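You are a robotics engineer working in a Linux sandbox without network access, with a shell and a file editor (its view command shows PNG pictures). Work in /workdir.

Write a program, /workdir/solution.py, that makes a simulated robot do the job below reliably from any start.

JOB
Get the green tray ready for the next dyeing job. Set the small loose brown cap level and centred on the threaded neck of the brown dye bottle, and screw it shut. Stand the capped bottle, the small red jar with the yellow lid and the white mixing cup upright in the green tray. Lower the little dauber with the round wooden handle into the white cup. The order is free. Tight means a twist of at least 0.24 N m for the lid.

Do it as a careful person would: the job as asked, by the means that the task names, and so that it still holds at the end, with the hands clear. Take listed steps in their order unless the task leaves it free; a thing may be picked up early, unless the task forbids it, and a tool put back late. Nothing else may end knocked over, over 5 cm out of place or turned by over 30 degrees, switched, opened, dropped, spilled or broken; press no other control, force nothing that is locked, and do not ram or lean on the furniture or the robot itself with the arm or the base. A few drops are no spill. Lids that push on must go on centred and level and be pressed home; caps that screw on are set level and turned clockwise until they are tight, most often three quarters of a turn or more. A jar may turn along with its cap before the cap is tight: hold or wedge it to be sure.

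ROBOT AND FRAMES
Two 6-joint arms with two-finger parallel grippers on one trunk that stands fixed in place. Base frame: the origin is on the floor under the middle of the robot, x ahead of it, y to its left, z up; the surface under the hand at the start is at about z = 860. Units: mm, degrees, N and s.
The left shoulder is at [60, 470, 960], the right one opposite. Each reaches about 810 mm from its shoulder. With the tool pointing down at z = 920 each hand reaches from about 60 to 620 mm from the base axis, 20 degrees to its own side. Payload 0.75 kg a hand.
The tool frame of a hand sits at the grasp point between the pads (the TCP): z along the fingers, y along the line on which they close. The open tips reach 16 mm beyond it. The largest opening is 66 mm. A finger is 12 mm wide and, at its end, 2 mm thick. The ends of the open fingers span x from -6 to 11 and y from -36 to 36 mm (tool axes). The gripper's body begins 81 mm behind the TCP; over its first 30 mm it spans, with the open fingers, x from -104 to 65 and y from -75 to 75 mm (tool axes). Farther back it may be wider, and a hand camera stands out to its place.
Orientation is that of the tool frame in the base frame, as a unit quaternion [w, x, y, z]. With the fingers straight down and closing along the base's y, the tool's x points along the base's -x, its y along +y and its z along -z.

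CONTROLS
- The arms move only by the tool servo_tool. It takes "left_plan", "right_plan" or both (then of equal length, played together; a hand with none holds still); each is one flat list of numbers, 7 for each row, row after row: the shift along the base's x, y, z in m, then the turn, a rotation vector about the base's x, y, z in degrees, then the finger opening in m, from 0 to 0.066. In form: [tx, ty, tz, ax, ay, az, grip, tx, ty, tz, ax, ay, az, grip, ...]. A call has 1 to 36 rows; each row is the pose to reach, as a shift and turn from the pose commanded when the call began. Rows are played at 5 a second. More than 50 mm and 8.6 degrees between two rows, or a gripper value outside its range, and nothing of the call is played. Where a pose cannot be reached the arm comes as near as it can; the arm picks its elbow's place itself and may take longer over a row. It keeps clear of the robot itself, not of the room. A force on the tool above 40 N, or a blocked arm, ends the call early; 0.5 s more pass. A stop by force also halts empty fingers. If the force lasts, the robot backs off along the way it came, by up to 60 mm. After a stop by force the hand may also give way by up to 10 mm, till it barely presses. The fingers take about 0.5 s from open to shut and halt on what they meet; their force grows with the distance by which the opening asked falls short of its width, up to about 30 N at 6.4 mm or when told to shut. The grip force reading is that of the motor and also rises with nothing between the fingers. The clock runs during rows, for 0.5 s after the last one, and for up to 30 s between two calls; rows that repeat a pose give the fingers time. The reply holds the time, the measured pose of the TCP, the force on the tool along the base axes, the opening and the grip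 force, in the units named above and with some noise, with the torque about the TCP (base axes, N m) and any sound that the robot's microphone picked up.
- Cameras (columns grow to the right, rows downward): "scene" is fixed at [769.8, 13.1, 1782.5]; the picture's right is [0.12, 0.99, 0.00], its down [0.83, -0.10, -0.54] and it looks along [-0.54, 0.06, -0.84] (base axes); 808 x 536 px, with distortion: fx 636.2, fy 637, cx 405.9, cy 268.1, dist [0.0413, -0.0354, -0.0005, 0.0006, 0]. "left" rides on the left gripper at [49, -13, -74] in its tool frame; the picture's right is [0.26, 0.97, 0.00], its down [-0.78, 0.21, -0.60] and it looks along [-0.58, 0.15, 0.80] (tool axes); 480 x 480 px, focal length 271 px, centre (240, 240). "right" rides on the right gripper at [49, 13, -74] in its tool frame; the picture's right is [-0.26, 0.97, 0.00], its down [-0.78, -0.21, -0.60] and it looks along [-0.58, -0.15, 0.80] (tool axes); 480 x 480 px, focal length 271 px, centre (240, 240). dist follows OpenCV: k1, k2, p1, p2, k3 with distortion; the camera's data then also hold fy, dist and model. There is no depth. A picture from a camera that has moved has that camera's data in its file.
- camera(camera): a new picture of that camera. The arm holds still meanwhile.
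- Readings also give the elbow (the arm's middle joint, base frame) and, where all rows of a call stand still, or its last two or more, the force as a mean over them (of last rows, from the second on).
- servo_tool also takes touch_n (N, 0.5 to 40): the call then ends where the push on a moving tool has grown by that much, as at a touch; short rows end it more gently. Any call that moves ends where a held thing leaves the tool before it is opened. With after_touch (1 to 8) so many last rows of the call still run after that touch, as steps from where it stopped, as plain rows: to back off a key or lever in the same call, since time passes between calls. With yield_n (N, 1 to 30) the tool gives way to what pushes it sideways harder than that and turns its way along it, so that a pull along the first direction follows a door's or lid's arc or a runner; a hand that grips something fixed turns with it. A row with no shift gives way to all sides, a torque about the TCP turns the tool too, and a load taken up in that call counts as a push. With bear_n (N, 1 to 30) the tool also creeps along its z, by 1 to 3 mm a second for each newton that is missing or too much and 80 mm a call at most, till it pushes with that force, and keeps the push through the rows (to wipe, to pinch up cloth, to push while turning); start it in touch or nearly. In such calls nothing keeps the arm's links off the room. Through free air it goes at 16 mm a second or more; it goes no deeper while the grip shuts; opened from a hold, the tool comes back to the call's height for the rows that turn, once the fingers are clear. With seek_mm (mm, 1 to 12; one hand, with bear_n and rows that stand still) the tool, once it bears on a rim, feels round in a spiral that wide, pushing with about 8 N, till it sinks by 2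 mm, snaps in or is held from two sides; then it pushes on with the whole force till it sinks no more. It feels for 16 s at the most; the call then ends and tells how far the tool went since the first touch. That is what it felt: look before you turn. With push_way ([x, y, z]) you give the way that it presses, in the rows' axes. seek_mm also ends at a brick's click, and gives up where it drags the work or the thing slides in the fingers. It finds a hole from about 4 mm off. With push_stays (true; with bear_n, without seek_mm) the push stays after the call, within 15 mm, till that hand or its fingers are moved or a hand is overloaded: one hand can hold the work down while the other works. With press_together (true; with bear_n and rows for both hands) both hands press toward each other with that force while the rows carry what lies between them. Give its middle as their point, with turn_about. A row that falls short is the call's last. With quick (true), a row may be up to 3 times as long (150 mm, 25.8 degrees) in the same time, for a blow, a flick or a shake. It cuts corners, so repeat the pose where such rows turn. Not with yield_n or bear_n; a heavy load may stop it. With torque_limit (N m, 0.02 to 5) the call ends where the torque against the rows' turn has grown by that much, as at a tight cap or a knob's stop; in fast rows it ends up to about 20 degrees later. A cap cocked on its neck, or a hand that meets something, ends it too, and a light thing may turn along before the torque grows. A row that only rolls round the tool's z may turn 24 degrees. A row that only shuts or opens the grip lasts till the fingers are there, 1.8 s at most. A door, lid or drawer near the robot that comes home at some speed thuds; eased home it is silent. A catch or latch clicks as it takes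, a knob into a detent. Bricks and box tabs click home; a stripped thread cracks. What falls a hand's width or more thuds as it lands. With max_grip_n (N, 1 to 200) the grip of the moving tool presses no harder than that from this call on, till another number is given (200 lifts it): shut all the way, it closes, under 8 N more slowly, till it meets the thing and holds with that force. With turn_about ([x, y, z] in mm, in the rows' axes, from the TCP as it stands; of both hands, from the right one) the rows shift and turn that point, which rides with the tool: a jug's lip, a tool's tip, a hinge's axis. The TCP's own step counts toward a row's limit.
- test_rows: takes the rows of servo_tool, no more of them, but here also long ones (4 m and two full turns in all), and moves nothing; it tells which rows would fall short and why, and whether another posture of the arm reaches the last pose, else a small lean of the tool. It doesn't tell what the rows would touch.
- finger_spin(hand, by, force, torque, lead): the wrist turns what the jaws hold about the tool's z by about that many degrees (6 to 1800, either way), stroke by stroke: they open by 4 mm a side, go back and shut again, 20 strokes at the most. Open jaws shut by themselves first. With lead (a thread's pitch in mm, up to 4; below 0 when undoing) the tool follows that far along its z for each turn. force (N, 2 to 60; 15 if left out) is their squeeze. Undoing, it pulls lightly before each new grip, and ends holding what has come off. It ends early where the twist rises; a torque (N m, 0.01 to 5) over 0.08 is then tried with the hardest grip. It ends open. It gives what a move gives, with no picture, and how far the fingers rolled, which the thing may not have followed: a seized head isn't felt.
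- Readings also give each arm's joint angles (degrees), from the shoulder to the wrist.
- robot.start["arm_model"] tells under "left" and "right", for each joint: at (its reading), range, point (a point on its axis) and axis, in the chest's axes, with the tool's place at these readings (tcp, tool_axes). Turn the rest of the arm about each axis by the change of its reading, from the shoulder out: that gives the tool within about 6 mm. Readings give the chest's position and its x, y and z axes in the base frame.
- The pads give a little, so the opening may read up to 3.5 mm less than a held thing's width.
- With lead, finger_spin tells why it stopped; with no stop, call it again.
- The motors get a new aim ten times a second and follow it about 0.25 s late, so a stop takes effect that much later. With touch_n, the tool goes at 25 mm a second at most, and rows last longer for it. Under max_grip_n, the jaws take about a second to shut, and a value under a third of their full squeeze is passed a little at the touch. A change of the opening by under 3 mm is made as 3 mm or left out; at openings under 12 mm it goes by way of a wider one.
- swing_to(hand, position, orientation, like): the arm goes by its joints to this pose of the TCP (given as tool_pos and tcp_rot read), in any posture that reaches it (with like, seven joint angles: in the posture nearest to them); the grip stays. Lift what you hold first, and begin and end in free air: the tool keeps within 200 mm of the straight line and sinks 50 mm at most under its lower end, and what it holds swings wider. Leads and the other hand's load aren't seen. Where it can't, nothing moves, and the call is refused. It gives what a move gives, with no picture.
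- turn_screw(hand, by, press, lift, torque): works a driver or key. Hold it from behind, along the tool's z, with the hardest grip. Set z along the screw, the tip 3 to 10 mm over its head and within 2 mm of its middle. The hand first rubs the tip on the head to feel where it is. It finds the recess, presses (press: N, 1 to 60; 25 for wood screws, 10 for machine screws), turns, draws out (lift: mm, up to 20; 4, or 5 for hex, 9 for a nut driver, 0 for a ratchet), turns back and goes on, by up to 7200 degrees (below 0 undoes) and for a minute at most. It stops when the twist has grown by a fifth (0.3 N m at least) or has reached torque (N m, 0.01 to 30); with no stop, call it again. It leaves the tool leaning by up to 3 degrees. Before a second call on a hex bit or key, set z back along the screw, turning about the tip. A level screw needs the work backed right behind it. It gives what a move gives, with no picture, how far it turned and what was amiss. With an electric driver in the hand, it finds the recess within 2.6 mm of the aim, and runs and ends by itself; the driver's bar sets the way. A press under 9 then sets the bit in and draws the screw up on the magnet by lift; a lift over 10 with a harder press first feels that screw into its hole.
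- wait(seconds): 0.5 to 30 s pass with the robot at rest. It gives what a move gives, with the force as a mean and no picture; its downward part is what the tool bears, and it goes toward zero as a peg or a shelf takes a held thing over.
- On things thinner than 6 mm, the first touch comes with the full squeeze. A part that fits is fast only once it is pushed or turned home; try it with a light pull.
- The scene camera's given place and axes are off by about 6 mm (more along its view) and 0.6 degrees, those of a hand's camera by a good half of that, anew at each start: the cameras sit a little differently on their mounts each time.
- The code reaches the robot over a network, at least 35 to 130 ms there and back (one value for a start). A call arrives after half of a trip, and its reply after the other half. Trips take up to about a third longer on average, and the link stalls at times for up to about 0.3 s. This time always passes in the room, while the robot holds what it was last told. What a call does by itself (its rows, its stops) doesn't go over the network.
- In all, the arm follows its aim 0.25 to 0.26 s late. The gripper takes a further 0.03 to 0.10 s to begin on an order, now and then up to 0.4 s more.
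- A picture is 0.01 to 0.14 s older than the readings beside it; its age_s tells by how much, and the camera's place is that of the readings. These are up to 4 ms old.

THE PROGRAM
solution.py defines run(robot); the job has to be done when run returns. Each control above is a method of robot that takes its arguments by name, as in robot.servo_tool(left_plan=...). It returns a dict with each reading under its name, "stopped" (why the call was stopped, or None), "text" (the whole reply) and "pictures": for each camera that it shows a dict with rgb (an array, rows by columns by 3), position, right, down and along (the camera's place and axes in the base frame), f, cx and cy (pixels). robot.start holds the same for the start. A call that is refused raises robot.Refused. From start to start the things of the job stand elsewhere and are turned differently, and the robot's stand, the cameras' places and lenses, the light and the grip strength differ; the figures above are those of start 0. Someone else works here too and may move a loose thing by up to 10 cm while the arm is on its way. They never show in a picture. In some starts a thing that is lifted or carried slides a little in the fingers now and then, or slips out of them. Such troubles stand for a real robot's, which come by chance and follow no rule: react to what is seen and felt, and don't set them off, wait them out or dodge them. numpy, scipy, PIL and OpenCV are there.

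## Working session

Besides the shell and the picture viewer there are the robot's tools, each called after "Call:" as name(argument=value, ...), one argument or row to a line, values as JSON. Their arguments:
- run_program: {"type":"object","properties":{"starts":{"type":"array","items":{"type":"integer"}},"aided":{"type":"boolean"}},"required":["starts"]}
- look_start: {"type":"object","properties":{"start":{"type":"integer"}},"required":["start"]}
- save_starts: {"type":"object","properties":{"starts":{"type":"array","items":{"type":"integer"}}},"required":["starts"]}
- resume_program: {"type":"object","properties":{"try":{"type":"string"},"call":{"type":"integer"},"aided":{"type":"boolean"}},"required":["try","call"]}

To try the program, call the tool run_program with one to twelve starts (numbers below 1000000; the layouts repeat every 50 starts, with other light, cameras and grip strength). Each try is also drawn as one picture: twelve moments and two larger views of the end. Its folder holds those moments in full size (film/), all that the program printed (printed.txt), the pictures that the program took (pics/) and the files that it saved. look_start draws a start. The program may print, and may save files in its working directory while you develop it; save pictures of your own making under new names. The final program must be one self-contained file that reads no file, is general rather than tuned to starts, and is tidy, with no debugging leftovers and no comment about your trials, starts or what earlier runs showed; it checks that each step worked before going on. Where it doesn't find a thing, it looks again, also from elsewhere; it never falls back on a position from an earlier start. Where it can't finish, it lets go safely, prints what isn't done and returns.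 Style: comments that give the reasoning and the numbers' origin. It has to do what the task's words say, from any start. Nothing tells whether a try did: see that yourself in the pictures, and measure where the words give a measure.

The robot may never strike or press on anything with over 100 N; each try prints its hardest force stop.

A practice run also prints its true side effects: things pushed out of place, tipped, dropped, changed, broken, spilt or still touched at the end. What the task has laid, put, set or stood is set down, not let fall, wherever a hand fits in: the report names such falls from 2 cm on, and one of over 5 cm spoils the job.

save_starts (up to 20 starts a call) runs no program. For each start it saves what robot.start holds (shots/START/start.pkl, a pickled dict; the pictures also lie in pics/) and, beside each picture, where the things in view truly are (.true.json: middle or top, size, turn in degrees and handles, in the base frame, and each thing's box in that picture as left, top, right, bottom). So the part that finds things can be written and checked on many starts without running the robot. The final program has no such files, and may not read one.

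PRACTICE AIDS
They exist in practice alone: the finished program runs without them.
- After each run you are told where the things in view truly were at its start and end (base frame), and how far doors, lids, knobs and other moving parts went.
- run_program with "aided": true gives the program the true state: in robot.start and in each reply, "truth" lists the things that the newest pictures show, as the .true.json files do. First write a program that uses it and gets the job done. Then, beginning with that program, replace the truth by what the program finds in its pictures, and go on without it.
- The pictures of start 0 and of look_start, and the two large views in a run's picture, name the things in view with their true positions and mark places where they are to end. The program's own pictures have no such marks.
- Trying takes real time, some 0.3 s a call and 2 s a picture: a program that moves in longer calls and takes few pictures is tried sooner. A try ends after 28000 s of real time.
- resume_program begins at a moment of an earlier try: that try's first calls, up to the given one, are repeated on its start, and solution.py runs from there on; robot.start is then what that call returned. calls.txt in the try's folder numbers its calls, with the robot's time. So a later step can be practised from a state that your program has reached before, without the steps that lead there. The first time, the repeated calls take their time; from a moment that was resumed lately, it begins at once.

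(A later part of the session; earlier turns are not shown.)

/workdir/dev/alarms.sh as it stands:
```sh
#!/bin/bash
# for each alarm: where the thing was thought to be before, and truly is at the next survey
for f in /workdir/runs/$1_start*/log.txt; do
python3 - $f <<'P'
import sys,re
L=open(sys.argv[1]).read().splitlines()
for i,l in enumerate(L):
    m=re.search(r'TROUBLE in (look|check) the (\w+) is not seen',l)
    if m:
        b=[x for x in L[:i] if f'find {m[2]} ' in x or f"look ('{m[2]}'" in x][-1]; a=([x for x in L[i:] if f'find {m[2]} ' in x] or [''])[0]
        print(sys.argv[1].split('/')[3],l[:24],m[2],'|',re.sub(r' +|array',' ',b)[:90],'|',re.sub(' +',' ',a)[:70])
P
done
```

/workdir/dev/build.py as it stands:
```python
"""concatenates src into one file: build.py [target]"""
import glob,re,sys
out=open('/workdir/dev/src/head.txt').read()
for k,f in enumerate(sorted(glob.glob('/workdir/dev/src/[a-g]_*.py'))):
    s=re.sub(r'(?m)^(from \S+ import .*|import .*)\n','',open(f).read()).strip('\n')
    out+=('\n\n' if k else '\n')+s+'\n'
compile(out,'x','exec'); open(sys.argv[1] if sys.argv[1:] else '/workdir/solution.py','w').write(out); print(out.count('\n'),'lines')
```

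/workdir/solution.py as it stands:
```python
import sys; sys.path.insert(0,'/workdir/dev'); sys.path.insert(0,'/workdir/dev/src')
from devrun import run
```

View /workdir/dev/v.png

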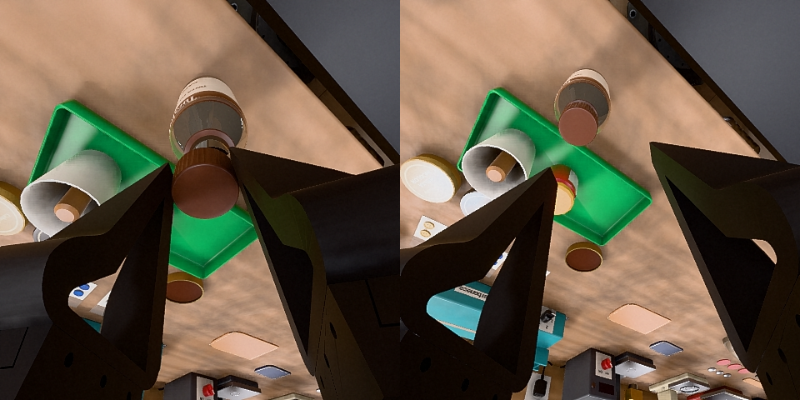

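Call:
run_program(
  starts=[60,61,63,64,65,66,68,70],
  aided=true,
)

```text
start 60: the program ran to its end; ended at 510 s after 273 calls; force stops 0; side effects: none; picture: runs/036_start60/film.png
truly, at the start (base frame, mm): leather dye bottle middle [283.0, 152.0, 924.0], turned -98.0 degrees; finished work tray top [455.0, -91.0, 863.0], turned 90.0 degrees; shoe cream jar middle [538.0, 269.0, 890.0], turned 64.0 degrees; mixing cup middle [385.0, -308.0, 898.0], turned 157.0 degrees; polish dauber middle [321.0, -62.0, 895.0], turned 146.0 degrees; lid middle [310.0, 9.0, 868.0], turned 90.0 degrees; finished work tray middle [455.0, -91.0, 872.0], turned 90.0 degrees; polish tin middle [570.0, -246.0, 872.0], turned -25.0 degrees; polish tin middle [570.0, -161.0, 872.0], turned -61.0 degrees; open polish tin middle [580.0, 39.0, 867.0], turned -90.0 degrees; brush drawer middle [435.0, -253.0, 740.0], slid to 0.0 (shut 0.0, open 336.0); polish drawer middle [435.0, 216.0, 740.0], slid to 0.0 (shut 0.0, open 336.0)
truly, at the end (base frame, mm): leather dye bottle middle [455.0, -89.0, 928.0], turned -121.0 degrees; finished work tray top [455.0, -91.0, 863.0], turned 90.0 degrees; shoe cream jar middle [454.0, -9.0, 894.0], turned 36.0 degrees; mixing cup middle [458.0, -172.0, 902.0], turned 176.0 degrees; polish dauber middle [460.0, -173.0, 903.0], turned 125.0 degrees; polish tin middle [570.0, -246.0, 872.0], turned -25.0 degrees; lid middle [455.0, -89.0, 988.0], turned 171.0 degrees
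truly, parts that move: brush drawer slides from 0 (shut) to 336 (open) mm: 0 at the start, 0 to 0 on the way, 0 at the end; polish drawer slides from 0 (shut) to 336 (open) mm: 0 at the start, 0 to 0 on the way, 0 at the end; sealer timer dial turns from 0 (shut) to 180 (open) degrees: 0 at the start, 0 to 0 on the way, 0 at the end; foil stamper switch turns from 0 (shut) to 70 (open) degrees: 0 at the start, 0 to 0 on the way, 0 at the end; sealer arm turns from 0 (shut) to 38 (open) degrees: -0 at the start, -0 to -0 on the way, -0 at the end; dye drawer slides from 0 (shut) to 336 (open) mm: 0 at the start, 0 to 0 on the way, 0 at the end
Done: bottle shut tight; bottle, jar and cup in the tray; dauber in the cup.

start 61: the program ran to its end; ended at 724 s after 373 calls; force stops 0; side effects: none; picture: runs/036_start61/film.png
truly, at the start (base frame, mm): leather dye bottle middle [334.0, -63.0, 924.0], turned 23.0 degrees; finished work tray top [405.0, -244.0, 863.0], turned 90.0 degrees; shoe cream jar middle [579.0, -13.0, 890.0], turned -45.0 degrees; mixing cup middle [410.0, -428.0, 898.0], turned -180.0 degrees; polish dauber middle [241.0, -207.0, 895.0], turned 145.0 degrees; dusty shoe middle [551.0, 570.0, 902.0], turned -86.0 degrees; finished work tray middle [405.0, -244.0, 872.0], turned 90.0 degrees; polish tin middle [520.0, -399.0, 872.0], turned -25.0 degrees; polish tin middle [520.0, -314.0, 872.0], turned -61.0 degrees; lid middle [260.0, -144.0, 868.0], turned 90.0 degrees; stiffened felt disc middle [685.0, 586.0, 861.0], turned -90.0 degrees; stiffened felt disc middle [685.0, 648.0, 861.0], turned -90.0 degrees; open polish tin middle [530.0, -114.0, 867.0], turned -90.0 degrees; card holder middle [730.0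, 350.0, 862.0], turned -95.0 degrees; button pack middle [670.0, -364.0, 863.0], turned -91.0 degrees
truly, at the end (base frame, mm): leather dye bottle middle [404.0, -162.0, 928.0], turned 6.0 degrees; finished work tray top [405.0, -244.0, 863.0], turned 90.0 degrees; shoe cream jar middle [399.0, -245.0, 894.0], turned -67.0 degrees; mixing cup middle [401.0, -315.0, 902.0], turned -158.0 degrees; polish dauber middle [403.0, -315.0, 903.0], turned 114.0 degrees; polish tin middle [520.0, -399.0, 872.0], turned -25.0 degrees; lid middle [404.0, -162.0, 988.0], turned 138.0 degrees; finished work tray middle [405.0, -244.0, 872.0], turned 90.0 degrees; dusty shoe middle [551.0, 570.0, 902.0], turned -86.0 degrees; polish tin middle [520.0, -314.0, 872.0], turned -61.0 degrees
truly, parts that move: brush drawer slides from 0 (shut) to 336 (open) mm: 0 at the start, 0 to 0 on the way, 0 at the end; polish drawer slides from 0 (shut) to 336 (open) mm: 0 at the start, 0 to 0 on the way, 0 at the end; sealer timer dial turns from 0 (shut) to 180 (open) degrees: 0 at the start, 0 to 0 on the way, 0 at the end; sealer arm turns from 0 (shut) to 38 (open) degrees: -0 at the start, -0 to -0 on the way, -0 at the end; foil stamper switch turns from 0 (shut) to 70 (open) degrees: 0 at the start, 0 to 0 on the way, 0 at the end; dye drawer slides from 0 (shut) to 336 (open) mm: 0 at the start, 0 to 0 on the way, 0 at the end
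Looking again: the right arm did not arrive: stopped in row 7 (right hand): the held thing left the tool; the commanded pose is now the measured one.
Done: bottle shut tight; bottle, jar and cup in the tray; dauber in the cup.

start 63: the program ran to its end; ended at 570 s after 280 calls; force stops 0; side effects: none; picture: runs/036_start63/film.png
truly, at the start (base frame, mm): leather dye bottle middle [265.0, 151.0, 924.0], turned -108.0 degrees; finished work tray top [405.0, -70.0, 863.0], turned 90.0 degrees; shoe cream jar middle [357.0, 224.0, 890.0], turned 52.0 degrees; mixing cup middle [254.0, -187.0, 898.0], turned 87.0 degrees; polish dauber middle [300.0, -58.0, 895.0], turned -101.0 degrees; lid middle [260.0, 30.0, 868.0], turned 90.0 degrees; finished work tray middle [405.0, -70.0, 872.0], turned 90.0 degrees; open polish tin middle [530.0, 60.0, 867.0], turned -90.0 degrees; polish tin middle [520.0, -140.0, 872.0], turned -61.0 degrees; polish tin middle [520.0, -225.0, 872.0], turned -25.0 degrees; polish drawer middle [385.0, 66.0, 740.0], slid to 0.0 (shut 0.0, open 336.0)
truly, at the end (base frame, mm): leather dye bottle middle [405.0, -69.0, 928.0], turned -108.0 degrees; finished work tray top [405.0, -70.0, 863.0], turned 90.0 degrees; shoe cream jar middle [406.0, 9.0, 894.0], turned 39.0 degrees; mixing cup middle [401.0, -147.0, 902.0], turned 93.0 degrees; polish dauber middle [403.0, -147.0, 903.0], turned -116.0 degrees; dusty shoe middle [551.0, 620.0, 902.0], turned -86.0 degrees; brush drawer middle [385.0, -403.0, 740.0], slid to 0.0 (shut 0.0, open 336.0); buckle drawer middle [385.0, 535.0, 740.0], slid to 0.0 (shut 0.0, open 336.0); polish tin middle [520.0, -225.0, 872.0], turned -25.0 degrees; lid middle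 [405.0, -69.0, 988.0], turned -149.0 degrees
truly, parts that move: polish drawer slides from 0 (shut) to 336 (open) mm: 0 at the start, 0 to 0 on the way, 0 at the end; brush drawer slides from 0 (shut) to 336 (open) mm: 0 at the start, 0 to 0 on the way, 0 at the end; buckle drawer slides from 0 (shut) to 336 (open) mm: 0 at the start, 0 to 0 on the way, 0 at the end; sealer timer dial turns from 0 (shut) to 180 (open) degrees: 0 at the start, 0 to 0 on the way, 0 at the end; dye drawer slides from 0 (shut) to 336 (open) mm: 0 at the start, 0 to 0 on the way, 0 at the end
Looking again: the cup is not seen where it should be.
Done: bottle shut tight; bottle, jar and cup in the tray; dauber in the cup.

start 64: the program ran to its end; ended at 540 s after 305 calls; force stops 0; side effects: none; picture: runs/036_start64/film.png
truly, at the start (base frame, mm): leather dye bottle middle [395.0, 198.0, 924.0], turned 104.0 degrees; finished work tray top [455.0, -28.0, 863.0], turned 90.0 degrees; shoe cream jar middle [552.0, 336.0, 890.0], turned 141.0 degrees; mixing cup middle [357.0, -218.0, 898.0], turned 1.0 degrees; polish dauber middle [289.0, -99.0, 895.0], turned 92.0 degrees; lid middle [310.0, 72.0, 868.0], turned 90.0 degrees; finished work tray middle [455.0, -28.0, 872.0], turned 90.0 degrees; polish tin middle [570.0, -183.0, 872.0], turned -25.0 degrees; polish tin middle [570.0, -98.0, 872.0], turned -61.0 degrees; open polish tin middle [580.0, 102.0, 867.0], turned -90.0 degrees; brush drawer middle [435.0, -253.0, 740.0], slid to 0.0 (shut 0.0, open 336.0); polish drawer middle [435.0, 216.0, 740.0], slid to 0.0 (shut 0.0, open 336.0)
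truly, at the end (base frame, mm): leather dye bottle middle [456.0, 53.0, 928.0], turned 91.0 degrees; finished work tray top [455.0, -28.0, 863.0], turned 90.0 degrees; shoe cream jar middle [456.0, -24.0, 894.0], turned 97.0 degrees; mixing cup middle [453.0, -107.0, 902.0], turned -4.0 degrees; polish dauber middle [454.0, -107.0, 903.0], turned 74.0 degrees
truly, parts that move: brush drawer slides from 0 (shut) to 336 (open) mm: 0 at the start, 0 to 0 on the way, 0 at the end; polish drawer slides from 0 (shut) to 336 (open) mm: 0 at the start, 0 to 0 on the way, 0 at the end; sealer timer dial turns from 0 (shut) to 180 (open) degrees: 0 at the start, 0 to 0 on the way, 0 at the end; foil stamper switch turns from 0 (shut) to 70 (open) degrees: 0 at the start, 0 to 0 on the way, 0 at the end; foil stamper ram slides from 0 (shut) to 40 (open) mm: 0 at the start, 0 to 0 on the way, 0 at the end; sealer arm turns from 0 (shut) to 38 (open) degrees: -0 at the start, -0 to -0 on the way, -0 at the end; heel tip drawer slides from 0 (shut) to 336 (open) mm: 0 at the start, 0 to 0 on the way, 0 at the end; dye drawer slides from 0 (shut) to 336 (open) mm: 0 at the start, 0 to 0 on the way, 0 at the end
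Done: bottle shut tight; bottle, jar and cup in the tray; dauber in the cup.

start 65: the program ran to its end; ended at 719 s after 346 calls; force stops 0; side effects: none; picture: runs/036_start65/film.png
truly, at the start (base frame, mm): leather dye bottle middle [292.0, 204.0, 924.0], turned -150.0 degrees; finished work tray top [405.0, -94.0, 863.0], turned 90.0 degrees; shoe cream jar middle [515.0, 268.0, 890.0], turned -70.0 degrees; mixing cup middle [288.0, -306.0, 898.0], turned -14.0 degrees; polish dauber middle [256.0, -89.0, 895.0], turned 25.0 degrees; lid middle [260.0, 6.0, 868.0], turned 90.0 degrees; finished work tray middle [405.0, -94.0, 872.0], turned 90.0 degrees; open polish tin middle [530.0, 36.0, 867.0], turned -90.0 degrees; polish tin middle [520.0, -164.0, 872.0], turned -61.0 degrees; polish tin middle [520.0, -249.0, 872.0], turned -25.0 degrees; polish drawer middle [385.0, 166.0, 740.0], slid to 0.0 (shut 0.0, open 336.0); brush drawer middle [385.0, -303.0, 740.0], slid to 0.0 (shut 0.0, open 336.0)
truly, at the end (base frame, mm): leather dye bottle middle [403.0, -91.0, 928.0], turned -163.0 degrees; finished work tray top [405.0, -94.0, 863.0], turned 90.0 degrees; shoe cream jar middle [404.0, -12.0, 894.0], turned -93.0 degrees; mixing cup middle [401.0, -166.0, 902.0], turned 2.0 degrees; polish dauber middle [402.0, -165.0, 903.0], turned 8.0 degrees; polish tin middle [520.0, -249.0, 872.0], turned -25.0 degrees; lid middle [403.0, -91.0, 988.0], turned -169.0 degrees
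truly, parts that move: polish drawer slides from 0 (shut) to 336 (open) mm: 0 at the start, 0 to 0 on the way, 0 at the end; brush drawer slides from 0 (shut) to 336 (open) mm: 0 at the start, 0 to 0 on the way, 0 at the end; sealer timer dial turns from 0 (shut) to 180 (open) degrees: 0 at the start, 0 to 0 on the way, 0 at the end; foil stamper switch turns from 0 (shut) to 70 (open) degrees: 0 at the start, 0 to 0 on the way, 0 at the end; foil stamper ram slides from 0 (shut) to 40 (open) mm: 0 at the start, 0 to 0 on the way, 0 at the end; sealer arm turns from 0 (shut) to 38 (open) degrees: -0 at the start, -0 to -0 on the way, -0 at the end; dye drawer slides from 0 (shut) to 336 (open) mm: 0 at the start, 0 to 0 on the way, 0 at the end
Looking again: the left arm did not arrive: stopped in row 6 (left hand): the held thing left the tool; the commanded pose is now the measured one.
Looking again: the left arm did not arrive: stopped in row 7 (left hand): the held thing left the tool; the commanded pose is now the measured one.
Done: bottle shut tight; bottle, jar and cup in the tray; dauber in the cup.

start 66: the program ran to its end; ended at 589 s after 325 calls; force stops 0; side effects: none; picture: runs/036_start66/film.png
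truly, at the start (base frame, mm): leather dye bottle middle [299.0, -16.0, 924.0], turned 173.0 degrees; finished work tray top [405.0, -269.0, 863.0], turned 90.0 degrees; shoe cream jar middle [459.0, -31.0, 890.0], turned 107.0 degrees; mixing cup middle [355.0, -481.0, 898.0], turned 0.0 degrees; polish dauber middle [253.0, -281.0, 895.0], turned -72.0 degrees; lid middle [260.0, -169.0, 868.0], turned 90.0 degrees; finished work tray middle [405.0, -269.0, 872.0], turned 90.0 degrees; dusty shoe middle [551.0, 570.0, 902.0], turned -86.0 degrees; polish tin middle [520.0, -339.0, 872.0], turned -61.0 degrees; polish tin middle [520.0, -424.0, 872.0], turned -25.0 degrees
truly, at the end (base frame, mm): leather dye bottle middle [406.0, -191.0, 928.0], turned 165.0 degrees; finished work tray top [405.0, -269.0, 863.0], turned 90.0 degrees; shoe cream jar middle [406.0, -268.0, 894.0], turned 90.0 degrees; mixing cup middle [402.0, -344.0, 902.0], turned 35.0 degrees; polish dauber middle [404.0, -345.0, 903.0], turned -93.0 degrees; lid middle [406.0, -191.0, 988.0], turned -130.0 degrees; polish tin middle [520.0, -424.0, 872.0], turned -25.0 degrees; finished work tray middle [405.0, -269.0, 872.0], turned 90.0 degrees; polish tin middle [520.0, -339.0, 872.0], turned -61.0 degrees
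truly, parts that move: brush drawer slides from 0 (shut) to 336 (open) mm: 0 at the start, 0 to 0 on the way, 0 at the end; polish drawer slides from 0 (shut) to 336 (open) mm: 0 at the start, 0 to 0 on the way, 0 at the end; sealer timer dial turns from 0 (shut) to 180 (open) degrees: 0 at the start, 0 to 0 on the way, 0 at the end; sealer arm turns from 0 (shut) to 38 (open) degrees: -0 at the start, -0 to -0 on the way, -0 at the end; dye drawer slides from 0 (shut) to 336 (open) mm: 0 at the start, 0 to 0 on the way, 0 at the end; heel tip drawer slides from 0 (shut) to 336 (open) mm: 0 at the start, 0 to 0 on the way, 0 at the end; buckle drawer slides from 0 (shut) to 336 (open) mm: 0 at the start, 0 to 0 on the way, 0 at the end
Done: bottle shut tight; bottle, jar and cup in the tray; dauber in the cup.

start 68: the program ran to its end; ended at 673 s after 338 calls; force stops 0; side effects: none; picture: runs/036_start68/film.png
truly, at the start (base frame, mm): leather dye bottle middle [352.0, 30.0, 924.0], turned -42.0 degrees; finished work tray top [405.0, -218.0, 863.0], turned 90.0 degrees; shoe cream jar middle [448.0, 16.0, 890.0], turned 113.0 degrees; mixing cup middle [306.0, -435.0, 898.0], turned -167.0 degrees; polish dauber middle [294.0, -192.0, 895.0], turned 137.0 degrees; dusty shoe middle [551.0, 620.0, 902.0], turned -86.0 degrees; polish tin middle [520.0, -373.0, 872.0], turned -25.0 degrees; finished work tray middle [405.0, -218.0, 872.0], turned 90.0 degrees; polish tin middle [520.0, -288.0, 872.0], turned -61.0 degrees; stiffened felt disc middle [685.0, 636.0, 861.0], turned -90.0 degrees; card holder middle [730.0, 400.0, 862.0], turned -95.0 degrees; lid middle [260.0, -118.0, 868.0], turned 90.0 degrees; ribbon reel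 middle [680.0, -518.0, 875.0], turned -90.0 degrees; faded bag flap middle [650.0, 210.0, 862.0], turned -90.0 degrees; stiffened felt disc middle [685.0, 698.0, 861.0], turned -90.0 degrees
truly, at the end (base frame, mm): leather dye bottle middle [403.0, -217.0, 928.0], turned -34.0 degrees; finished work tray top [405.0, -218.0, 863.0], turned 90.0 degrees; shoe cream jar middle [403.0, -134.0, 894.0], turned 94.0 degrees; mixing cup middle [402.0, -292.0, 902.0], turned -136.0 degrees; polish dauber middle [403.0, -292.0, 903.0], turned 100.0 degrees; lid middle [403.0, -217.0, 987.0], turned -123.0 degrees; polish tin middle [520.0, -373.0, 872.0], turned -25.0 degrees; finished work tray middle [405.0, -218.0, 872.0], turned 90.0 degrees; dusty shoe middle [551.0, 620.0, 902.0], turned -86.0 degrees; polish tin middle [520.0, -288.0, 872.0], turned -61.0 degrees
truly, parts that move: brush drawer slides from 0 (shut) to 336 (open) mm: 0 at the start, 0 to 0 on the way, 0 at the end; sealer timer dial turns from 0 (shut) to 180 (open) degrees: 0 at the start, 0 to 0 on the way, 0 at the end; polish drawer slides from 0 (shut) to 336 (open) mm: 0 at the start, 0 to 0 on the way, 0 at the end; dye drawer slides from 0 (shut) to 336 (open) mm: 0 at the start, 0 to 0 on the way, 0 at the end; heel tip drawer slides from 0 (shut) to 336 (open) mm: 0 at the start, 0 to 0 on the way, 0 at the end; sealer arm turns from 0 (shut) to 38 (open) degrees: -0 at the start, -0 to -0 on the way, -0 at the end
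Looking again: the jar is not seen where it should be.
Done: bottle shut tight; bottle, jar and cup in the tray; dauber in the cup.

start 70: the program ran to its end; ended at 566 s after 315 calls; force stops 0; side effects: none; picture: runs/036_start70/film.png
truly, at the start (base frame, mm): leather dye bottle middle [271.0, 64.0, 924.0], turned 19.0 degrees; finished work tray top [405.0, -226.0, 863.0], turned 90.0 degrees; shoe cream jar middle [538.0, 132.0, 890.0], turned -7.0 degrees; mixing cup middle [237.0, -383.0, 898.0], turned 35.0 degrees; polish dauber middle [261.0, -239.0, 895.0], turned -175.0 degrees; dusty shoe middle [551.0, 570.0, 902.0], turned -86.0 degrees; finished work tray middle [405.0, -226.0, 872.0], turned 90.0 degrees; lid middle [260.0, -126.0, 868.0], turned 90.0 degrees; polish tin middle [520.0, -381.0, 872.0], turned -25.0 degrees; polish tin middle [520.0, -296.0, 872.0], turned -61.0 degrees; stiffened felt disc middle [685.0, 586.0, 861.0], turned -90.0 degrees; stiffened felt disc middle [685.0, 648.0, 861.0], turned -90.0 degrees; brush drawer middle [385.0, -453.0, 740.0], slid to 0.0 (shut 0.0, open 336.0); card holder middle [730.0, 350.0, 862.0], turned -95.0 degrees
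truly, at the end (base frame, mm): leather dye bottle middle [406.0, -144.0, 928.0], turned -5.0 degrees; finished work tray top [405.0, -226.0, 863.0], turned 90.0 degrees; shoe cream jar middle [405.0, -223.0, 894.0], turned -47.0 degrees; mixing cup middle [404.0, -298.0, 902.0], turned 47.0 degrees; polish dauber middle [405.0, -298.0, 903.0], turned 162.0 degrees; polish tin middle [520.0, -381.0, 872.0], turned -25.0 degrees; lid middle [406.0, -144.0, 988.0], turned 104.0 degrees; finished work tray middle [405.0, -226.0, 872.0], turned 90.0 degrees; polish tin middle [520.0, -296.0, 872.0], turned -61.0 degrees; brush drawer middle [385.0, -453.0, 740.0], slid to 0.0 (shut 0.0, open 336.0)
truly, parts that move: brush drawer slides from 0 (shut) to 336 (open) mm: 0 at the start, 0 to 0 on the way, 0 at the end; polish drawer slides from 0 (shut) to 336 (open) mm: 0 at the start, 0 to 0 on the way, 0 at the end; sealer timer dial turns from 0 (shut) to 180 (open) degrees: 0 at the start, 0 to 0 on the way, 0 at the end; foil stamper switch turns from 0 (shut) to 70 (open) degrees: 0 at the start, 0 to 0 on the way, 0 at the end; foil stamper ram slides from 0 (shut) to 40 (open) mm: 0 at the start, 0 to 0 on the way, 0 at the end; heel tip drawer slides from 0 (shut) to 336 (open) mm: 0 at the start, 0 to 0 on the way, 0 at the end; dye drawer slides from 0 (shut) to 336 (open) mm: 0 at the start, 0 to 0 on the way, 0 at the end
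Done: bottle shut tight; bottle, jar and cup in the tray; dauber in the cup.
```

```bash
cd /workdir && ls && ls dev dev/src && cat dev/mode.txt && wc -l dev/src/* && cat dev/build.py && bash dev/alarms.sh 036 | head -60
```

```text
dev
pics
runs
shots
solution.py
start0
dev:
__pycache__
alarms.sh
at.py
ba.pkl
ba.py
build.py
cal.pkl
cal2.pkl
calx.pkl
devrun.py
dump.py
e1.py
e2.py
e3.py
e4.py
e_last.py
ed.py
fallback.py
kin.py
lint.py
loads.py
loadset.pkl
loadtest.py
looks.pkl
looks.py
looks2.py
m0.png
m12.png
m18.png
m6.png
mode.txt
mont.py
mot.py
o1.txt
o2.txt
off.py
offs.pkl
pick.py
pics.py
py
rec.py
replay.py
seatstat.py
show.sh
shp.py
shp2.py
src
src_v021
src_v031
src_v034
stub.sh
summ.py
summ2.py
t1.py
t10.py
t11.py
t12.py
t13.py
t14.py
t15.py
t16.py
t17.py
t18.py
t19.py
t2.py
t20.py
t21.py
t22.py
t23.py
t24.py
t25.py
t26.py
t27.py
t28.py
t29.py
t3.py
t30.py
t31.py
t32.py
t33.py
t34.py
t35.py
t36.py
t37.py
t4.py
t40.py
t41.py
t42.py
t43.py
t44.py
t45.py
t46.py
t47.py
t48.py
t49.py
t5.py
t6.py
t7.py
t8.py
t9.py
tracer.py
v.png
v2.png
vis.py
x.py
x1.py

dev/src:
__pycache__
a_arm.py
b_shape.py
c_see.py
d_world.py
e_plan.py
f_job.py
head.txt
{}
      0 dev/src/__pycache__
    330 dev/src/a_arm.py
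     93 dev/src/b_shape.py
    215 dev/src/c_see.py
    399 dev/src/d_world.py
    347 dev/src/e_plan.py
    396 dev/src/f_job.py
     18 dev/src/head.txt
   1798 totalwc: dev/src/__pycache__: Is a directory
```

```bash
cd /workdir && cat dev/build.py; cat dev/alarms.sh; ls runs | tail -20; bash dev/alarms.sh 036 | head -60
```

```text
"""concatenates src into one file: build.py [target]"""
import glob,re,sys
out=open('/workdir/dev/src/head.txt').read()
for k,f in enumerate(sorted(glob.glob('/workdir/dev/src/[a-g]_*.py'))):
    s=re.sub(r'(?m)^(from \S+ import .*|import .*)\n','',open(f).read()).strip('\n')
    out+=('\n\n' if k else '\n')+s+'\n'
compile(out,'x','exec'); open(sys.argv[1] if sys.argv[1:] else '/workdir/solution.py','w').write(out); print(out.count('\n'),'lines')
#!/bin/bash
# for each alarm: where the thing was thought to be before, and truly is at the next survey
for f in /workdir/runs/$1_start*/log.txt; do
python3 - $f <<'P'
import sys,re
L=open(sys.argv[1]).read().splitlines()
for i,l in enumerate(L):
    m=re.search(r'TROUBLE in (look|check) the (\w+) is not seen',l)
    if m:
        b=[x for x in L[:i] if f'find {m[2]} ' in x or f"look ('{m[2]}'" in x][-1]; a=([x for x in L[i:] if f'find {m[2]} ' in x] or [''])[0]
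        print(sys.argv[1].split('/')[3],l[:24],m[2],'|',re.sub(r' +|array',' ',b)[:90],'|',re.sub(' +',' ',a)[:70])
P
done
034_start130
034_start55
034_start56
034_start57
035_start103
035_start104
035_start117
035_start119
035_start121
035_start55
035_start58
035_start59
036_start60
036_start61
036_start63
036_start64
036_start65
036_start66
036_start68
036_start70
036_start63 [68] TROUBLE in look the cup | [65] look ('cup',  ([ 256.1, -184. , 860. ]),  ([ 254., -187., 898.])) | [94] find cup True [ 279.6 -257.5 860. ] [ 276. -260. 898.] [0.65, 0.2
036_start68 [228] TROUBLE in look th jar | [222] look ('jar',  ([451.5, 17.1, 860. ]),  ([448., 16., 890.])) | [253] find jar True [493.8 66.6 860. ] [491. 67. 890.] [0.52, 0.3]
```

```bash
cd /workdir && dev/py lint.py; python3 dev/build.py; wc solution.py; sed -n 1,460p solution.py
```

```text
attr? set() name? set()
unused set() long []
1795 lines
 1795 11016 90184 solution.py
"""Gets the green tray ready: caps the dye bottle, stands bottle, jar and cup in the tray, dauber in the cup.

The arms' readings are off by degrees, so the hands are steered by their own
cameras. A survey fits the errors of arms and cameras and the places of all
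things to the edges in a dozen pictures; later pictures keep that fit up to
date. A planner picks hand, tilt and path for each step. Every step is checked
by sight or feel; if a check fails, the load is set down and all is surveyed anew.

Units are mm, degrees and N, in the base frame.
"""
from collections import namedtuple
from contextlib import suppress
from itertools import chain, islice, product

import cv2
import numpy as np
from numpy.linalg import inv, norm
from scipy.spatial.transform import Rotation

BENCH = 860.0       # height of the bench top (task sheet)
WIDE = 66.0         # largest finger opening (task sheet)
UP = np.array([0.0, 0.0, 1.0])


class Trouble(Exception):
    """A step did not work out; the text says what was seen or felt."""


# ---------------------------------------------------------------- geometry

def frame(position, rotation=np.eye(3)):
    pose = np.eye(4)
    pose[:3, :3], pose[:3, 3] = rotation, position
    return pose


def nudge(change):
    """The pose of a small change: a shift, then a rotation vector in degrees."""
    return frame(change[:3], cv2.Rodrigues(np.radians(change[3:6]))[0])


def about_z(degrees):
    c, s = np.cos(np.radians(degrees)), np.sin(np.radians(degrees))
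    return np.array([[c, -s, 0], [s, c, 0], [0, 0, 1]])


def about_x(degrees):
    c, s = np.cos(np.radians(degrees)), np.sin(np.radians(degrees))
    return np.array([[1, 0, 0], [0, c, -s], [0, s, c]])


def about_y(degrees):
    c, s = np.cos(np.radians(degrees)), np.sin(np.radians(degrees))
    return np.array([[c, 0, s], [0, 1, 0], [-s, 0, c]])


def carry(pose, points):
    return points @ pose[:3, :3].T + pose[:3, 3]


def angle(y, x):
    return np.degrees(np.arctan2(y, x))


def wrapped(degrees, period=360):
    return (degrees + period / 2) % period - period / 2


def grid(xs, ys):
    return np.stack(np.meshgrid(xs, ys, indexing='ij'), -1).reshape(-1, 2)


def square(half, step):
    """Offsets on a square grid around zero."""
    ticks = np.arange(-round(half / step), round(half / step) + 1) * step
    return grid(ticks, ticks)


# -------------------------------------------------------------------- arms

def aim_at(point, tilt=0.0, roll=0.0):
    """An aim is [x, y, z, tilt, roll, sway] of the true TCP.

    Tilt 0 is straight down and 90 level, away from the shoulder; roll is about
    the tool. Sway, out of the upright plane through the shoulder, is needed
    only for things that have fallen over.
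    """
    return np.r_[point, tilt, roll, 0.0]


def moved(aim, shift):
    return np.r_[aim[:3] + shift, aim[3:]]


def at_level(aim, z):
    return np.r_[aim[:2], z, aim[3:]]


class Arm:
    """One arm: its kinematics, its errors as far as they are known, and its moves."""

    # The upper arm is cranked: its line from shoulder to elbow runs 60 mm
    # aside in 300 mm (arm model).
    CRANK = 11.31
    # Measured friction: how far each joint trails its command, in degrees.
    TRAIL = np.array([0.1, 1.0, 0.55, 0.25, 0.3, 0.1])
    # A wrist bent by less than this is nearly singular: the arm balks at such rows.
    STRAIGHT = 7.0

    def __init__(self, robot, side):
        self.robot, self.side = robot, side
        model = robot.start['arm_model'][side]
        points = np.array(model['point'] + [model['tcp']])[[1, 3, 5, 7]]
        self.shoulder = points[0] + robot.start['chest position']
        self.links = norm(np.diff(points, axis=0), axis=1)
        # One arm is the other's mirror image, so its twisting joints count backwards.
        up = np.sign(model['axis'][0][2])
        self.signs = np.array([up, 1, 1, up, 1, up])
        self.errors = np.zeros(12)   # true minus read: six joint angles, then the pose of the arm's foot
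        self.opening = WIDE
        self.hold = None    # how it grips something, if it does
        self.note(robot.start)
        self.sent = self.read[:3, :3]   # the orientation last commanded
        self.camera = inv(self.read) @ camera_frame(robot.start['pictures'][side])

    def note(self, reply):
        def reading(name):
            return np.array(reply[f'{self.side}_{name}'], float)
        turn = Rotation.from_quat(np.roll(reading('tcp_rot'), -1))
        self.read = frame(reading('tool_pos'), turn.as_matrix())
        self.joints = np.delete(reading('joint angles'), 2) * self.signs
        self.width = float(reading('width'))
        self.elbow = reading('elbow')
        self.force, self.moment = reading('ft_force'), reading('moment')
        # A row that falls short ends the call too, but only the text says so.
        self.stopped = reply.get('stopped') or next(
            (line for line in reply.get('text', '').splitlines() if 'out of reach' in line), None)

    def forward(self, joints):
        upper = about_z(joints[0]) @ about_y(joints[1] + self.CRANK)
        fore = upper @ about_y(joints[2] - self.CRANK)
        tool = fore @ about_z(joints[3]) @ about_y(joints[4]) @ about_z(joints[5])
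        return frame(self.shoulder + self.links @ [upper[:, 2], fore[:, 2], tool[:, 2]], tool)

    def stand(self, errors):
        """From the arm's own idea of the room to the true room."""
        return frame(self.shoulder) @ nudge(errors[6:]) @ frame(-self.shoulder)

    def truly(self, joints, read, errors):
        """Where the tool is when it is read at this pose, given the arm's errors."""
        return self.stand(errors) @ self.forward(joints + errors[:6]) @ inv(self.forward(joints)) @ read

    def heading(self, point):
        return angle(point[1] - self.shoulder[1], point[0] - self.shoulder[0])

    def pose_at(self, aim):
        return frame(aim[:3], about_z(self.heading(aim)) @ about_y(180 - aim[3]) @ about_x(aim[5]) @ about_z(aim[4]))

    def aim_of(self, pose):
        ahead, across, up = about_z(self.heading(pose[:3, 3])).T @ pose[:3, :3]
        return np.r_[pose[:3, 3], angle(ahead[2], -up[2]), angle(across[0], across[1]),
                     angle(-across[2], norm(across[:2]))]

    def solve(self, aim):
        """The joints for an aim, and how far the wrist then is from the shoulder: outwards, and in all."""
        pose, (a, b, c) = self.pose_at(aim), self.links
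        wrist = aim[:3] - c * pose[:3, 2] - self.shoulder
        out, heading = np.hypot(*wrist[:2]), angle(wrist[1], wrist[0])
        bend = np.arccos(np.clip((wrist @ wrist - a * a - b * b) / (2 * a * b), -1, 1))
        lean = angle(out, wrist[2]) - angle(b * np.sin(bend), a + b * np.cos(bend))
        bend = np.degrees(bend)
        tool = (about_z(heading) @ about_y(lean + bend)).T @ pose[:3, :3]
        twist = wrapped(angle(tool[1, 2], tool[0, 2]), 180)
        tool = about_z(-twist) @ tool
        return np.array([heading, lean - self.CRANK, bend + self.CRANK, twist, angle(tool[0, 2], tool[2, 2]),
                         aim[4] + wrapped(angle(tool[1, 0], tool[1, 1]) - aim[4])]), out, norm(wrist)

    def reaches(self, aim):
        """Is the aim well inside the joints' ranges (arm model)?

        With the wrist over 580 mm out the elbow is so straight that its
        friction alone reads as the 40 N that stop a move.
        """
        joints, out, far = self.solve(aim)
        return out > 100 and far < 580 and joints[1] < 66 and -100 < joints[4] < 120 and abs(joints[5]) < 168

    def within_reach(self, aim):
        """The aim with as much more tilt as it takes to reach it."""
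        leaning = (aim + [0, 0, 0, more, 0, 0] for more in range(0, 80, 3))
        return next(filter(self.reaches, leaning), aim)

    def short_of(self, aim, share):
        """On the way to a grasp: at share 1 the tool is 70 mm back and 25 mm higher."""
        return self.within_reach(moved(aim, share * (25 * UP - 70 * self.pose_at(aim)[:3, 2])))

    @property
    def pose(self):
        return self.truly(self.joints, self.read, self.errors)

    @property
    def aim(self):
        return np.r_[self.pose[:3, 3], self.aim_of(inv(self.stand(self.errors)) @ self.pose)[3:]]

    def call(self, control, **arguments):
        try:
            self.note(control(**arguments))
        except self.robot.Refused as refusal:
            raise Trouble(f'the {self.side} arm refused a move: {refusal}') from None

    def play(self, poses, **options):
        """Sends one row for each pose, as the change from the pose now read.

        The command leads the reading by what the arm sags. That lead goes along
        with the arm but not with the roll, or a rolling hand would wobble.
        """
        rows = []
        for pose in poses:
            roll = about_z(self.aim_of(pose)[4] - self.aim_of(self.read)[4])
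            wanted = pose[:3, :3] @ roll.T @ self.read[:3, :3].T @ self.sent @ roll
            rows += [*(pose[:3, 3] - self.read[:3, 3]) / 1000,
                     *Rotation.from_matrix(wanted @ self.sent.T).as_rotvec(degrees=True), self.opening / 1000]
        self.call(self.robot.servo_tool, **{self.side + '_plan': [float(v) for v in rows]}, **options)
        self.sent = self.read[:3, :3] if self.stopped else wanted

    def swing(self, joints):
        """Goes by the joints, as it must to get across the straight wrist."""
        pose = self.forward(joints)
        self.call(self.robot.swing_to, hand=self.side, position=pose[:3, 3].tolist(),
                  orientation=np.roll(Rotation.from_matrix(pose[:3, :3]).as_quat(), 1).tolist(),
                  like=np.insert(joints * self.signs, 2, 0).tolist())
        self.sent = (self.read if self.stopped else pose)[:3, :3]
        self.check_arrival()

    def command_for(self, aim):
        """The joints to ask for. Near the straight wrist the tool tilts a few degrees more or less."""
        aim = np.r_[carry(inv(self.stand(self.errors)), aim[:3]), aim[3:]]
        joints = self.solve(aim)[0] - self.errors[:6]
        side = np.copysign(1, joints[4])
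        while side * joints[4] < self.STRAIGHT and abs(aim[3]) < 100:
            aim[3:] = aim[3] - side, aim[4], 0
            joints = self.solve(aim)[0] - self.errors[:6]
        return joints

    def follow(self, aims):
        """Runs through closely spaced aims."""
        path = [self.joints]
        for joints in map(self.command_for, aims):
            if joints[4] * path[-1][4] < 0:
                self.trace(path[1:])
                self.swing(joints)
                path = [self.joints]
            # A row may span 50 mm and 8.6 degrees, less what the lead for friction takes up.
            change = inv(self.forward(path[-1])) @ self.forward(joints)
            rows = max(np.degrees(Rotation.from_matrix(change[:3, :3]).magnitude()) / 5.5, norm(change[:3, 3]) / 31)
            path.extend(np.linspace(path[-1], joints, int(rows) + 2)[1:])
        self.trace(path[1:])

    def trace(self, path):
        """Plays one row for each set of joints.

        Each joint is led by most of what it trails (all of it would overshoot).
        Where a joint reverses, its lead changes sides over two rows, so that no
        row gets too long. The last row takes the lead back, so every call starts
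        unstrained.
        """
        for first in range(0, len(path), 30):
            poses, way, lead, mark = [], np.zeros(6), np.zeros(6), self.joints
            rows = path[first:first + 30]
            for joints in rows + rows[-1:] * 2:
                moving = abs(joints - mark) > 0.1   # the readings' step
                way, mark = np.where(moving, [np.sign(joints - mark), joints], [way, mark])
                lead += np.clip(way - lead, -1, 1)
                poses.append(self.forward(joints + 0.8 * self.TRAIL * lead))
            self.play(poses + [self.forward(joints)])
            self.check_arrival()

    def check_arrival(self):
        if self.stopped:
            raise Trouble(f'the {self.side} arm did not arrive: {self.stopped}')

    def move(self, *aims, step=25.0):
        """Goes in straight lines through the aims, step mm a row."""
        self.follow(between([self.aim, *aims], step))

    def settle(self, aim, aside=1.5, height=2.5):
        """Corrects until the TCP is that near the aim; each move scatters by about 1 mm."""
        for _ in range(8):
            miss = self.aim - aim
            if norm(miss[:2]) < aside and abs(miss[2]) < height and norm(miss[3:]) < 1.5:
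                return
            self.move(aim, step=10)

    def lower(self, aim, step=4.0):
        """Goes down step by step till the tool lags by 5 mm, or is at the aim.

        The joints are springs of 1 to 3 N/mm, so that lag is a gentle push; it
        tells of a touch more surely than the force, which is full of friction.
        Friction can stall a single step too, so it takes at least two in a row.
        """
        lag = 0.0
        for _ in range(60):
            height = self.aim[2]
            if height < aim[2] + 1 or lag > 5:
                break
            self.move(at_level(aim, height - step), step=step / 2)
            short = step - 0.5 - max(0.0, height - self.aim[2])
            lag = lag + short if short > 0 else 0.0

    def twist(self, degrees, pitch=0.0, **options):
        """Turns the wrist alone, sinking by pitch mm a turn; returns how far it got.

        At 6 degrees a row a stop on torque overshoots by only a tenth of a N m or two.
        """
        start, turns = self.joints[5], np.linspace(0, degrees, int(abs(degrees) / 6) + 2)[1:]
        self.play([frame(-UP * pitch * turn / 360) @ self.read @ frame(np.zeros(3), about_z(turn))
                   for turn in turns], **options)
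        return self.joints[5] - start

    def empty(self):
        """Have the fingers shut on nothing? The thinnest thing, the cup's wall, reads over 2 mm."""
        return self.width < 1.2

    def holds(self):
        """Is the opening that of the thing? The pads give by up to 3.5 mm (task sheet)."""
        return not self.empty() and abs(self.width - self.hold.grasp.width) < 5

    def grip(self, opening, force=200):
        self.opening = opening
        self.play([self.read] * 2, max_grip_n=force)


def between(aims, step):
    """Aims along straight lines, at most step mm and step / 5 degrees apart."""
    path = []
    for start, end in zip(aims, aims[1:]):
        change = end - start
        count = int(np.ceil(max(norm(change[:3]), 5 * norm(change[3:]), 0.1) / step))
        path += [start + change * (k + 1) / count for k in range(count)]
    return path


def camera_frame(picture):
    axes = np.transpose([picture['right'], picture['down'], picture['along']])
    return frame(picture['position'], Rotation.from_matrix(axes).as_matrix())


# ------------------------------------------------------- shapes and colours

def lathe(*rings):
    """Points on rings of (radius, height) around the z axis."""
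    turn = np.linspace(0, 2 * np.pi, 40, endpoint=False)
    return np.vstack([np.c_[r * np.cos(turn), r * np.sin(turn), np.full(40, z)] for r, z in rings])


def rounded_box(*rings):
    """Points on rectangles of (half width, half length, height) with 6 mm corners."""
    corner = lathe((6, 0))
    return np.vstack([corner + np.sign(corner + 1e-9) * [a - 6, b - 6, 0] + z * UP for a, b, z in rings])


def block(low, high):
    """Points through a box, at most 25 mm apart."""
    ticks = [np.linspace(a, b, int((b - a) // 25) + 2) for a, b in zip(low, high)]
    return np.stack(np.meshgrid(*ticks), -1).reshape(-1, 3)


def fingers(opening, corners):
    """Both fingers in the tool frame, from one's corners (y counted from its pad)."""
    return [(corners + [0, opening / 2, 0]) * [1, side, 1] for side in (-1, 1)]


# All sizes are measured in the cameras' pictures. A finger is a wedge: its last
# 36 mm serve to calibrate the camera, and its whole bulk hides part of the room.
FINGER_END = np.array([[-1.3, 0, 16], [8.8, 0, 16], [8.8, 1.7, 16], [-1.3, 1.7, 16],
                       [-13.7, 3.4, -20], [14, 2, -20], [15.9, 18, -20], [-13.7, 18, -20]])
FINGER_BULK = np.array([[-3, -1, 17], [10, -1, 17], [10, 3, 17], [-3, 3, 17],
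                        [-30, 5, -62], [22, 3, -62], [26, 40, -62], [-30, 40, -62.0]])

# For keeping clear: points along a finger, and the body (task sheet), camera and wrist.
FINGER = np.vstack([np.linspace(FINGER_END[:4], FINGER_END[4:], 4),
                    np.linspace(FINGER_END[4:], FINGER_BULK[4:], 4)]).reshape(-1, 3)
BODY = np.vstack([block((-104, -75, -111), (65, 75, -81)), block((35, -35, -81), (70, 35, -62)),
                  block((-45, -45, -230), (45, 45, -135))])


def hand(opening):
    return np.vstack([BODY, *fingers(opening, FINGER)])


# A thing is a stack of convex parts, each with the colours it may show. Parts
# without colours are mere lines, on a rim or on clear glass: they hide nothing.
COLLAR = [(lathe((14.9, 111.2), (14.9, 112)), ()), (lathe((12.4, 112.8)), ())]
SHAPES = {
    'tray': [(rounded_box((61.2, 126.5, 0), (64.8, 129.2, 25)), ('green',))],
    'cup': [(lathe((27.8, 0), (36, 75)), ('white',)), (lathe((33.5, 75.1)), ())],
    'jar': [(lathe((23.8, 0), (25.8, 4), (25.8, 43), (24.2, 49.3)), ('red', 'paper', 'mint')),
            (lathe((25.2, 49.3), (25.2, 56.3), (21.6, 60)), ('yellow',))],
    'bottle': [(lathe((24.3, 2), (24.3, 18.4)), ('dye', 'moss')),
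               (lathe((26.3, 18.4), (26.3, 71.6)), ('paper', 'mint', 'dye', 'moss')),
               (lathe((26.3, 71.6), (26.3, 85.2)), ('brown', 'dye', 'glass')),
               *COLLAR],
    'dauber': [(lathe((18.3, 0), (18.3, 16.3)), ('felt',)),
               (lathe((10.8, 16.3), (10.8, 66.3), (7.2, 70)), ('beech',))],
    'cap': [(lathe((14.9, 0), (14.9, 15.5)), ('brown',)), (lathe((14.7, 15.6)), ('plum', 'brown'))],
    'neck': COLLAR,
}

# How far from upright a thing's axis is when it has fallen over; cup and dauber taper.
LEANS = {'cup': [84], 'jar': [90], 'bottle': [90], 'dauber': [98], 'cap': [90]}

# Of the dauber in the cup only the top of the handle shows.
KNOB = [(lathe((10.8, 52), (10.8, 66.3), (7.2, 70)), ('beech',))]
CUP_FLOOR = 7.0     # thickness of the cup's floor
TRAY_FLOOR = 3.0
TRAY_INSIDE = np.array([57.0, 122.0])   # half width and half length
NECK_TOP = 128.0
PITCH = 4.0         # of the thread, mm a turn
CAP_SHUT = 116.0    # height of the cap's rim on the shut bottle

# Colours are taken relative to the bench's wood, which cancels exposure and
# cast: log brightness, log red/green, log green/blue. Each material lies near a
# line from its lit to its shaded colour; the last entry is the scatter about it.
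COLOURS = {
    'bench': ((0.25, -0.02, -0.04), (-0.6, 0.06, 0.1), (0.15, 0.035, 0.045)),
    'white': ((0.6, -0.22, -0.22), (-0.4, -0.12, -0.1), (0.15, 0.05, 0.05)),
    'paper': ((0.45, -0.15, -0.14), (-0.4, -0.07, -0.05), (0.15, 0.04, 0.045)),
    'red': ((-0.1, 0.4, 0.0), (-1.7, 1.3, 0.6), (0.3, 0.18, 0.25)),
    'yellow': ((0.5, -0.12, -0.08), (-0.8, 0.17, 1.35), (0.13, 0.06, 0.12)),
    'felt': ((-0.4, -0.02, -0.1), (-1.4, 0.17, 0.08), (0.15, 0.06, 0.07)),
    'beech': ((0.3, 0.03, 0.02), (-1.2, 0.27, 0.95), (0.15, 0.045, 0.1)),
    'brown': ((-0.8, 0.26, 0.25), (-1.8, 0.48, 0.9), (0.2, 0.07, 0.16)),
    'plum': ((0.2, -0.03, -0.19), (-0.9, 0.4, 0.13), (0.15, 0.05, 0.06)),
    'dye': ((-0.6, 0.04, 0.12), (-1.5, 0.08, 0.35), (0.2, 0.06, 0.1)),
    'glass': ((-0.3, -0.03, -0.02), (-1.0, 0.02, 0.1), (0.15, 0.05, 0.07)),
    # Paper and dye in the tray's green glow.
    'mint': ((0.25, -0.19, -0.09), (-0.25, -0.23, 0.02), (0.15, 0.04, 0.04)),
    'moss': ((-0.85, -0.45, 0.4), (-1.35, -0.85, 0.7), (0.15, 0.12, 0.08)),
}


# ----------------------------------------------------------------- pictures

def sample(image, pixels):
    """Bilinear samples at an (n, 2) or (n, m, 2) array of pixels."""
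    if pixels.size == 0:
        return np.zeros(pixels.shape[:-1] + image.shape[2:])
    values = cv2.remap(image, np.float32(pixels if pixels.ndim == 3 else pixels[None]), None,
                       cv2.INTER_LINEAR, borderMode=cv2.BORDER_REPLICATE)
    return values if pixels.ndim == 3 else values[0]


def at_height(places, z):
    return np.c_[places, np.full(len(places), z)]


class View:
    """One picture, with the readings that say where it was taken."""

    def __init__(self, picture, arm):
        self.arm, self.name = arm, arm.side if arm else 'scene'
```

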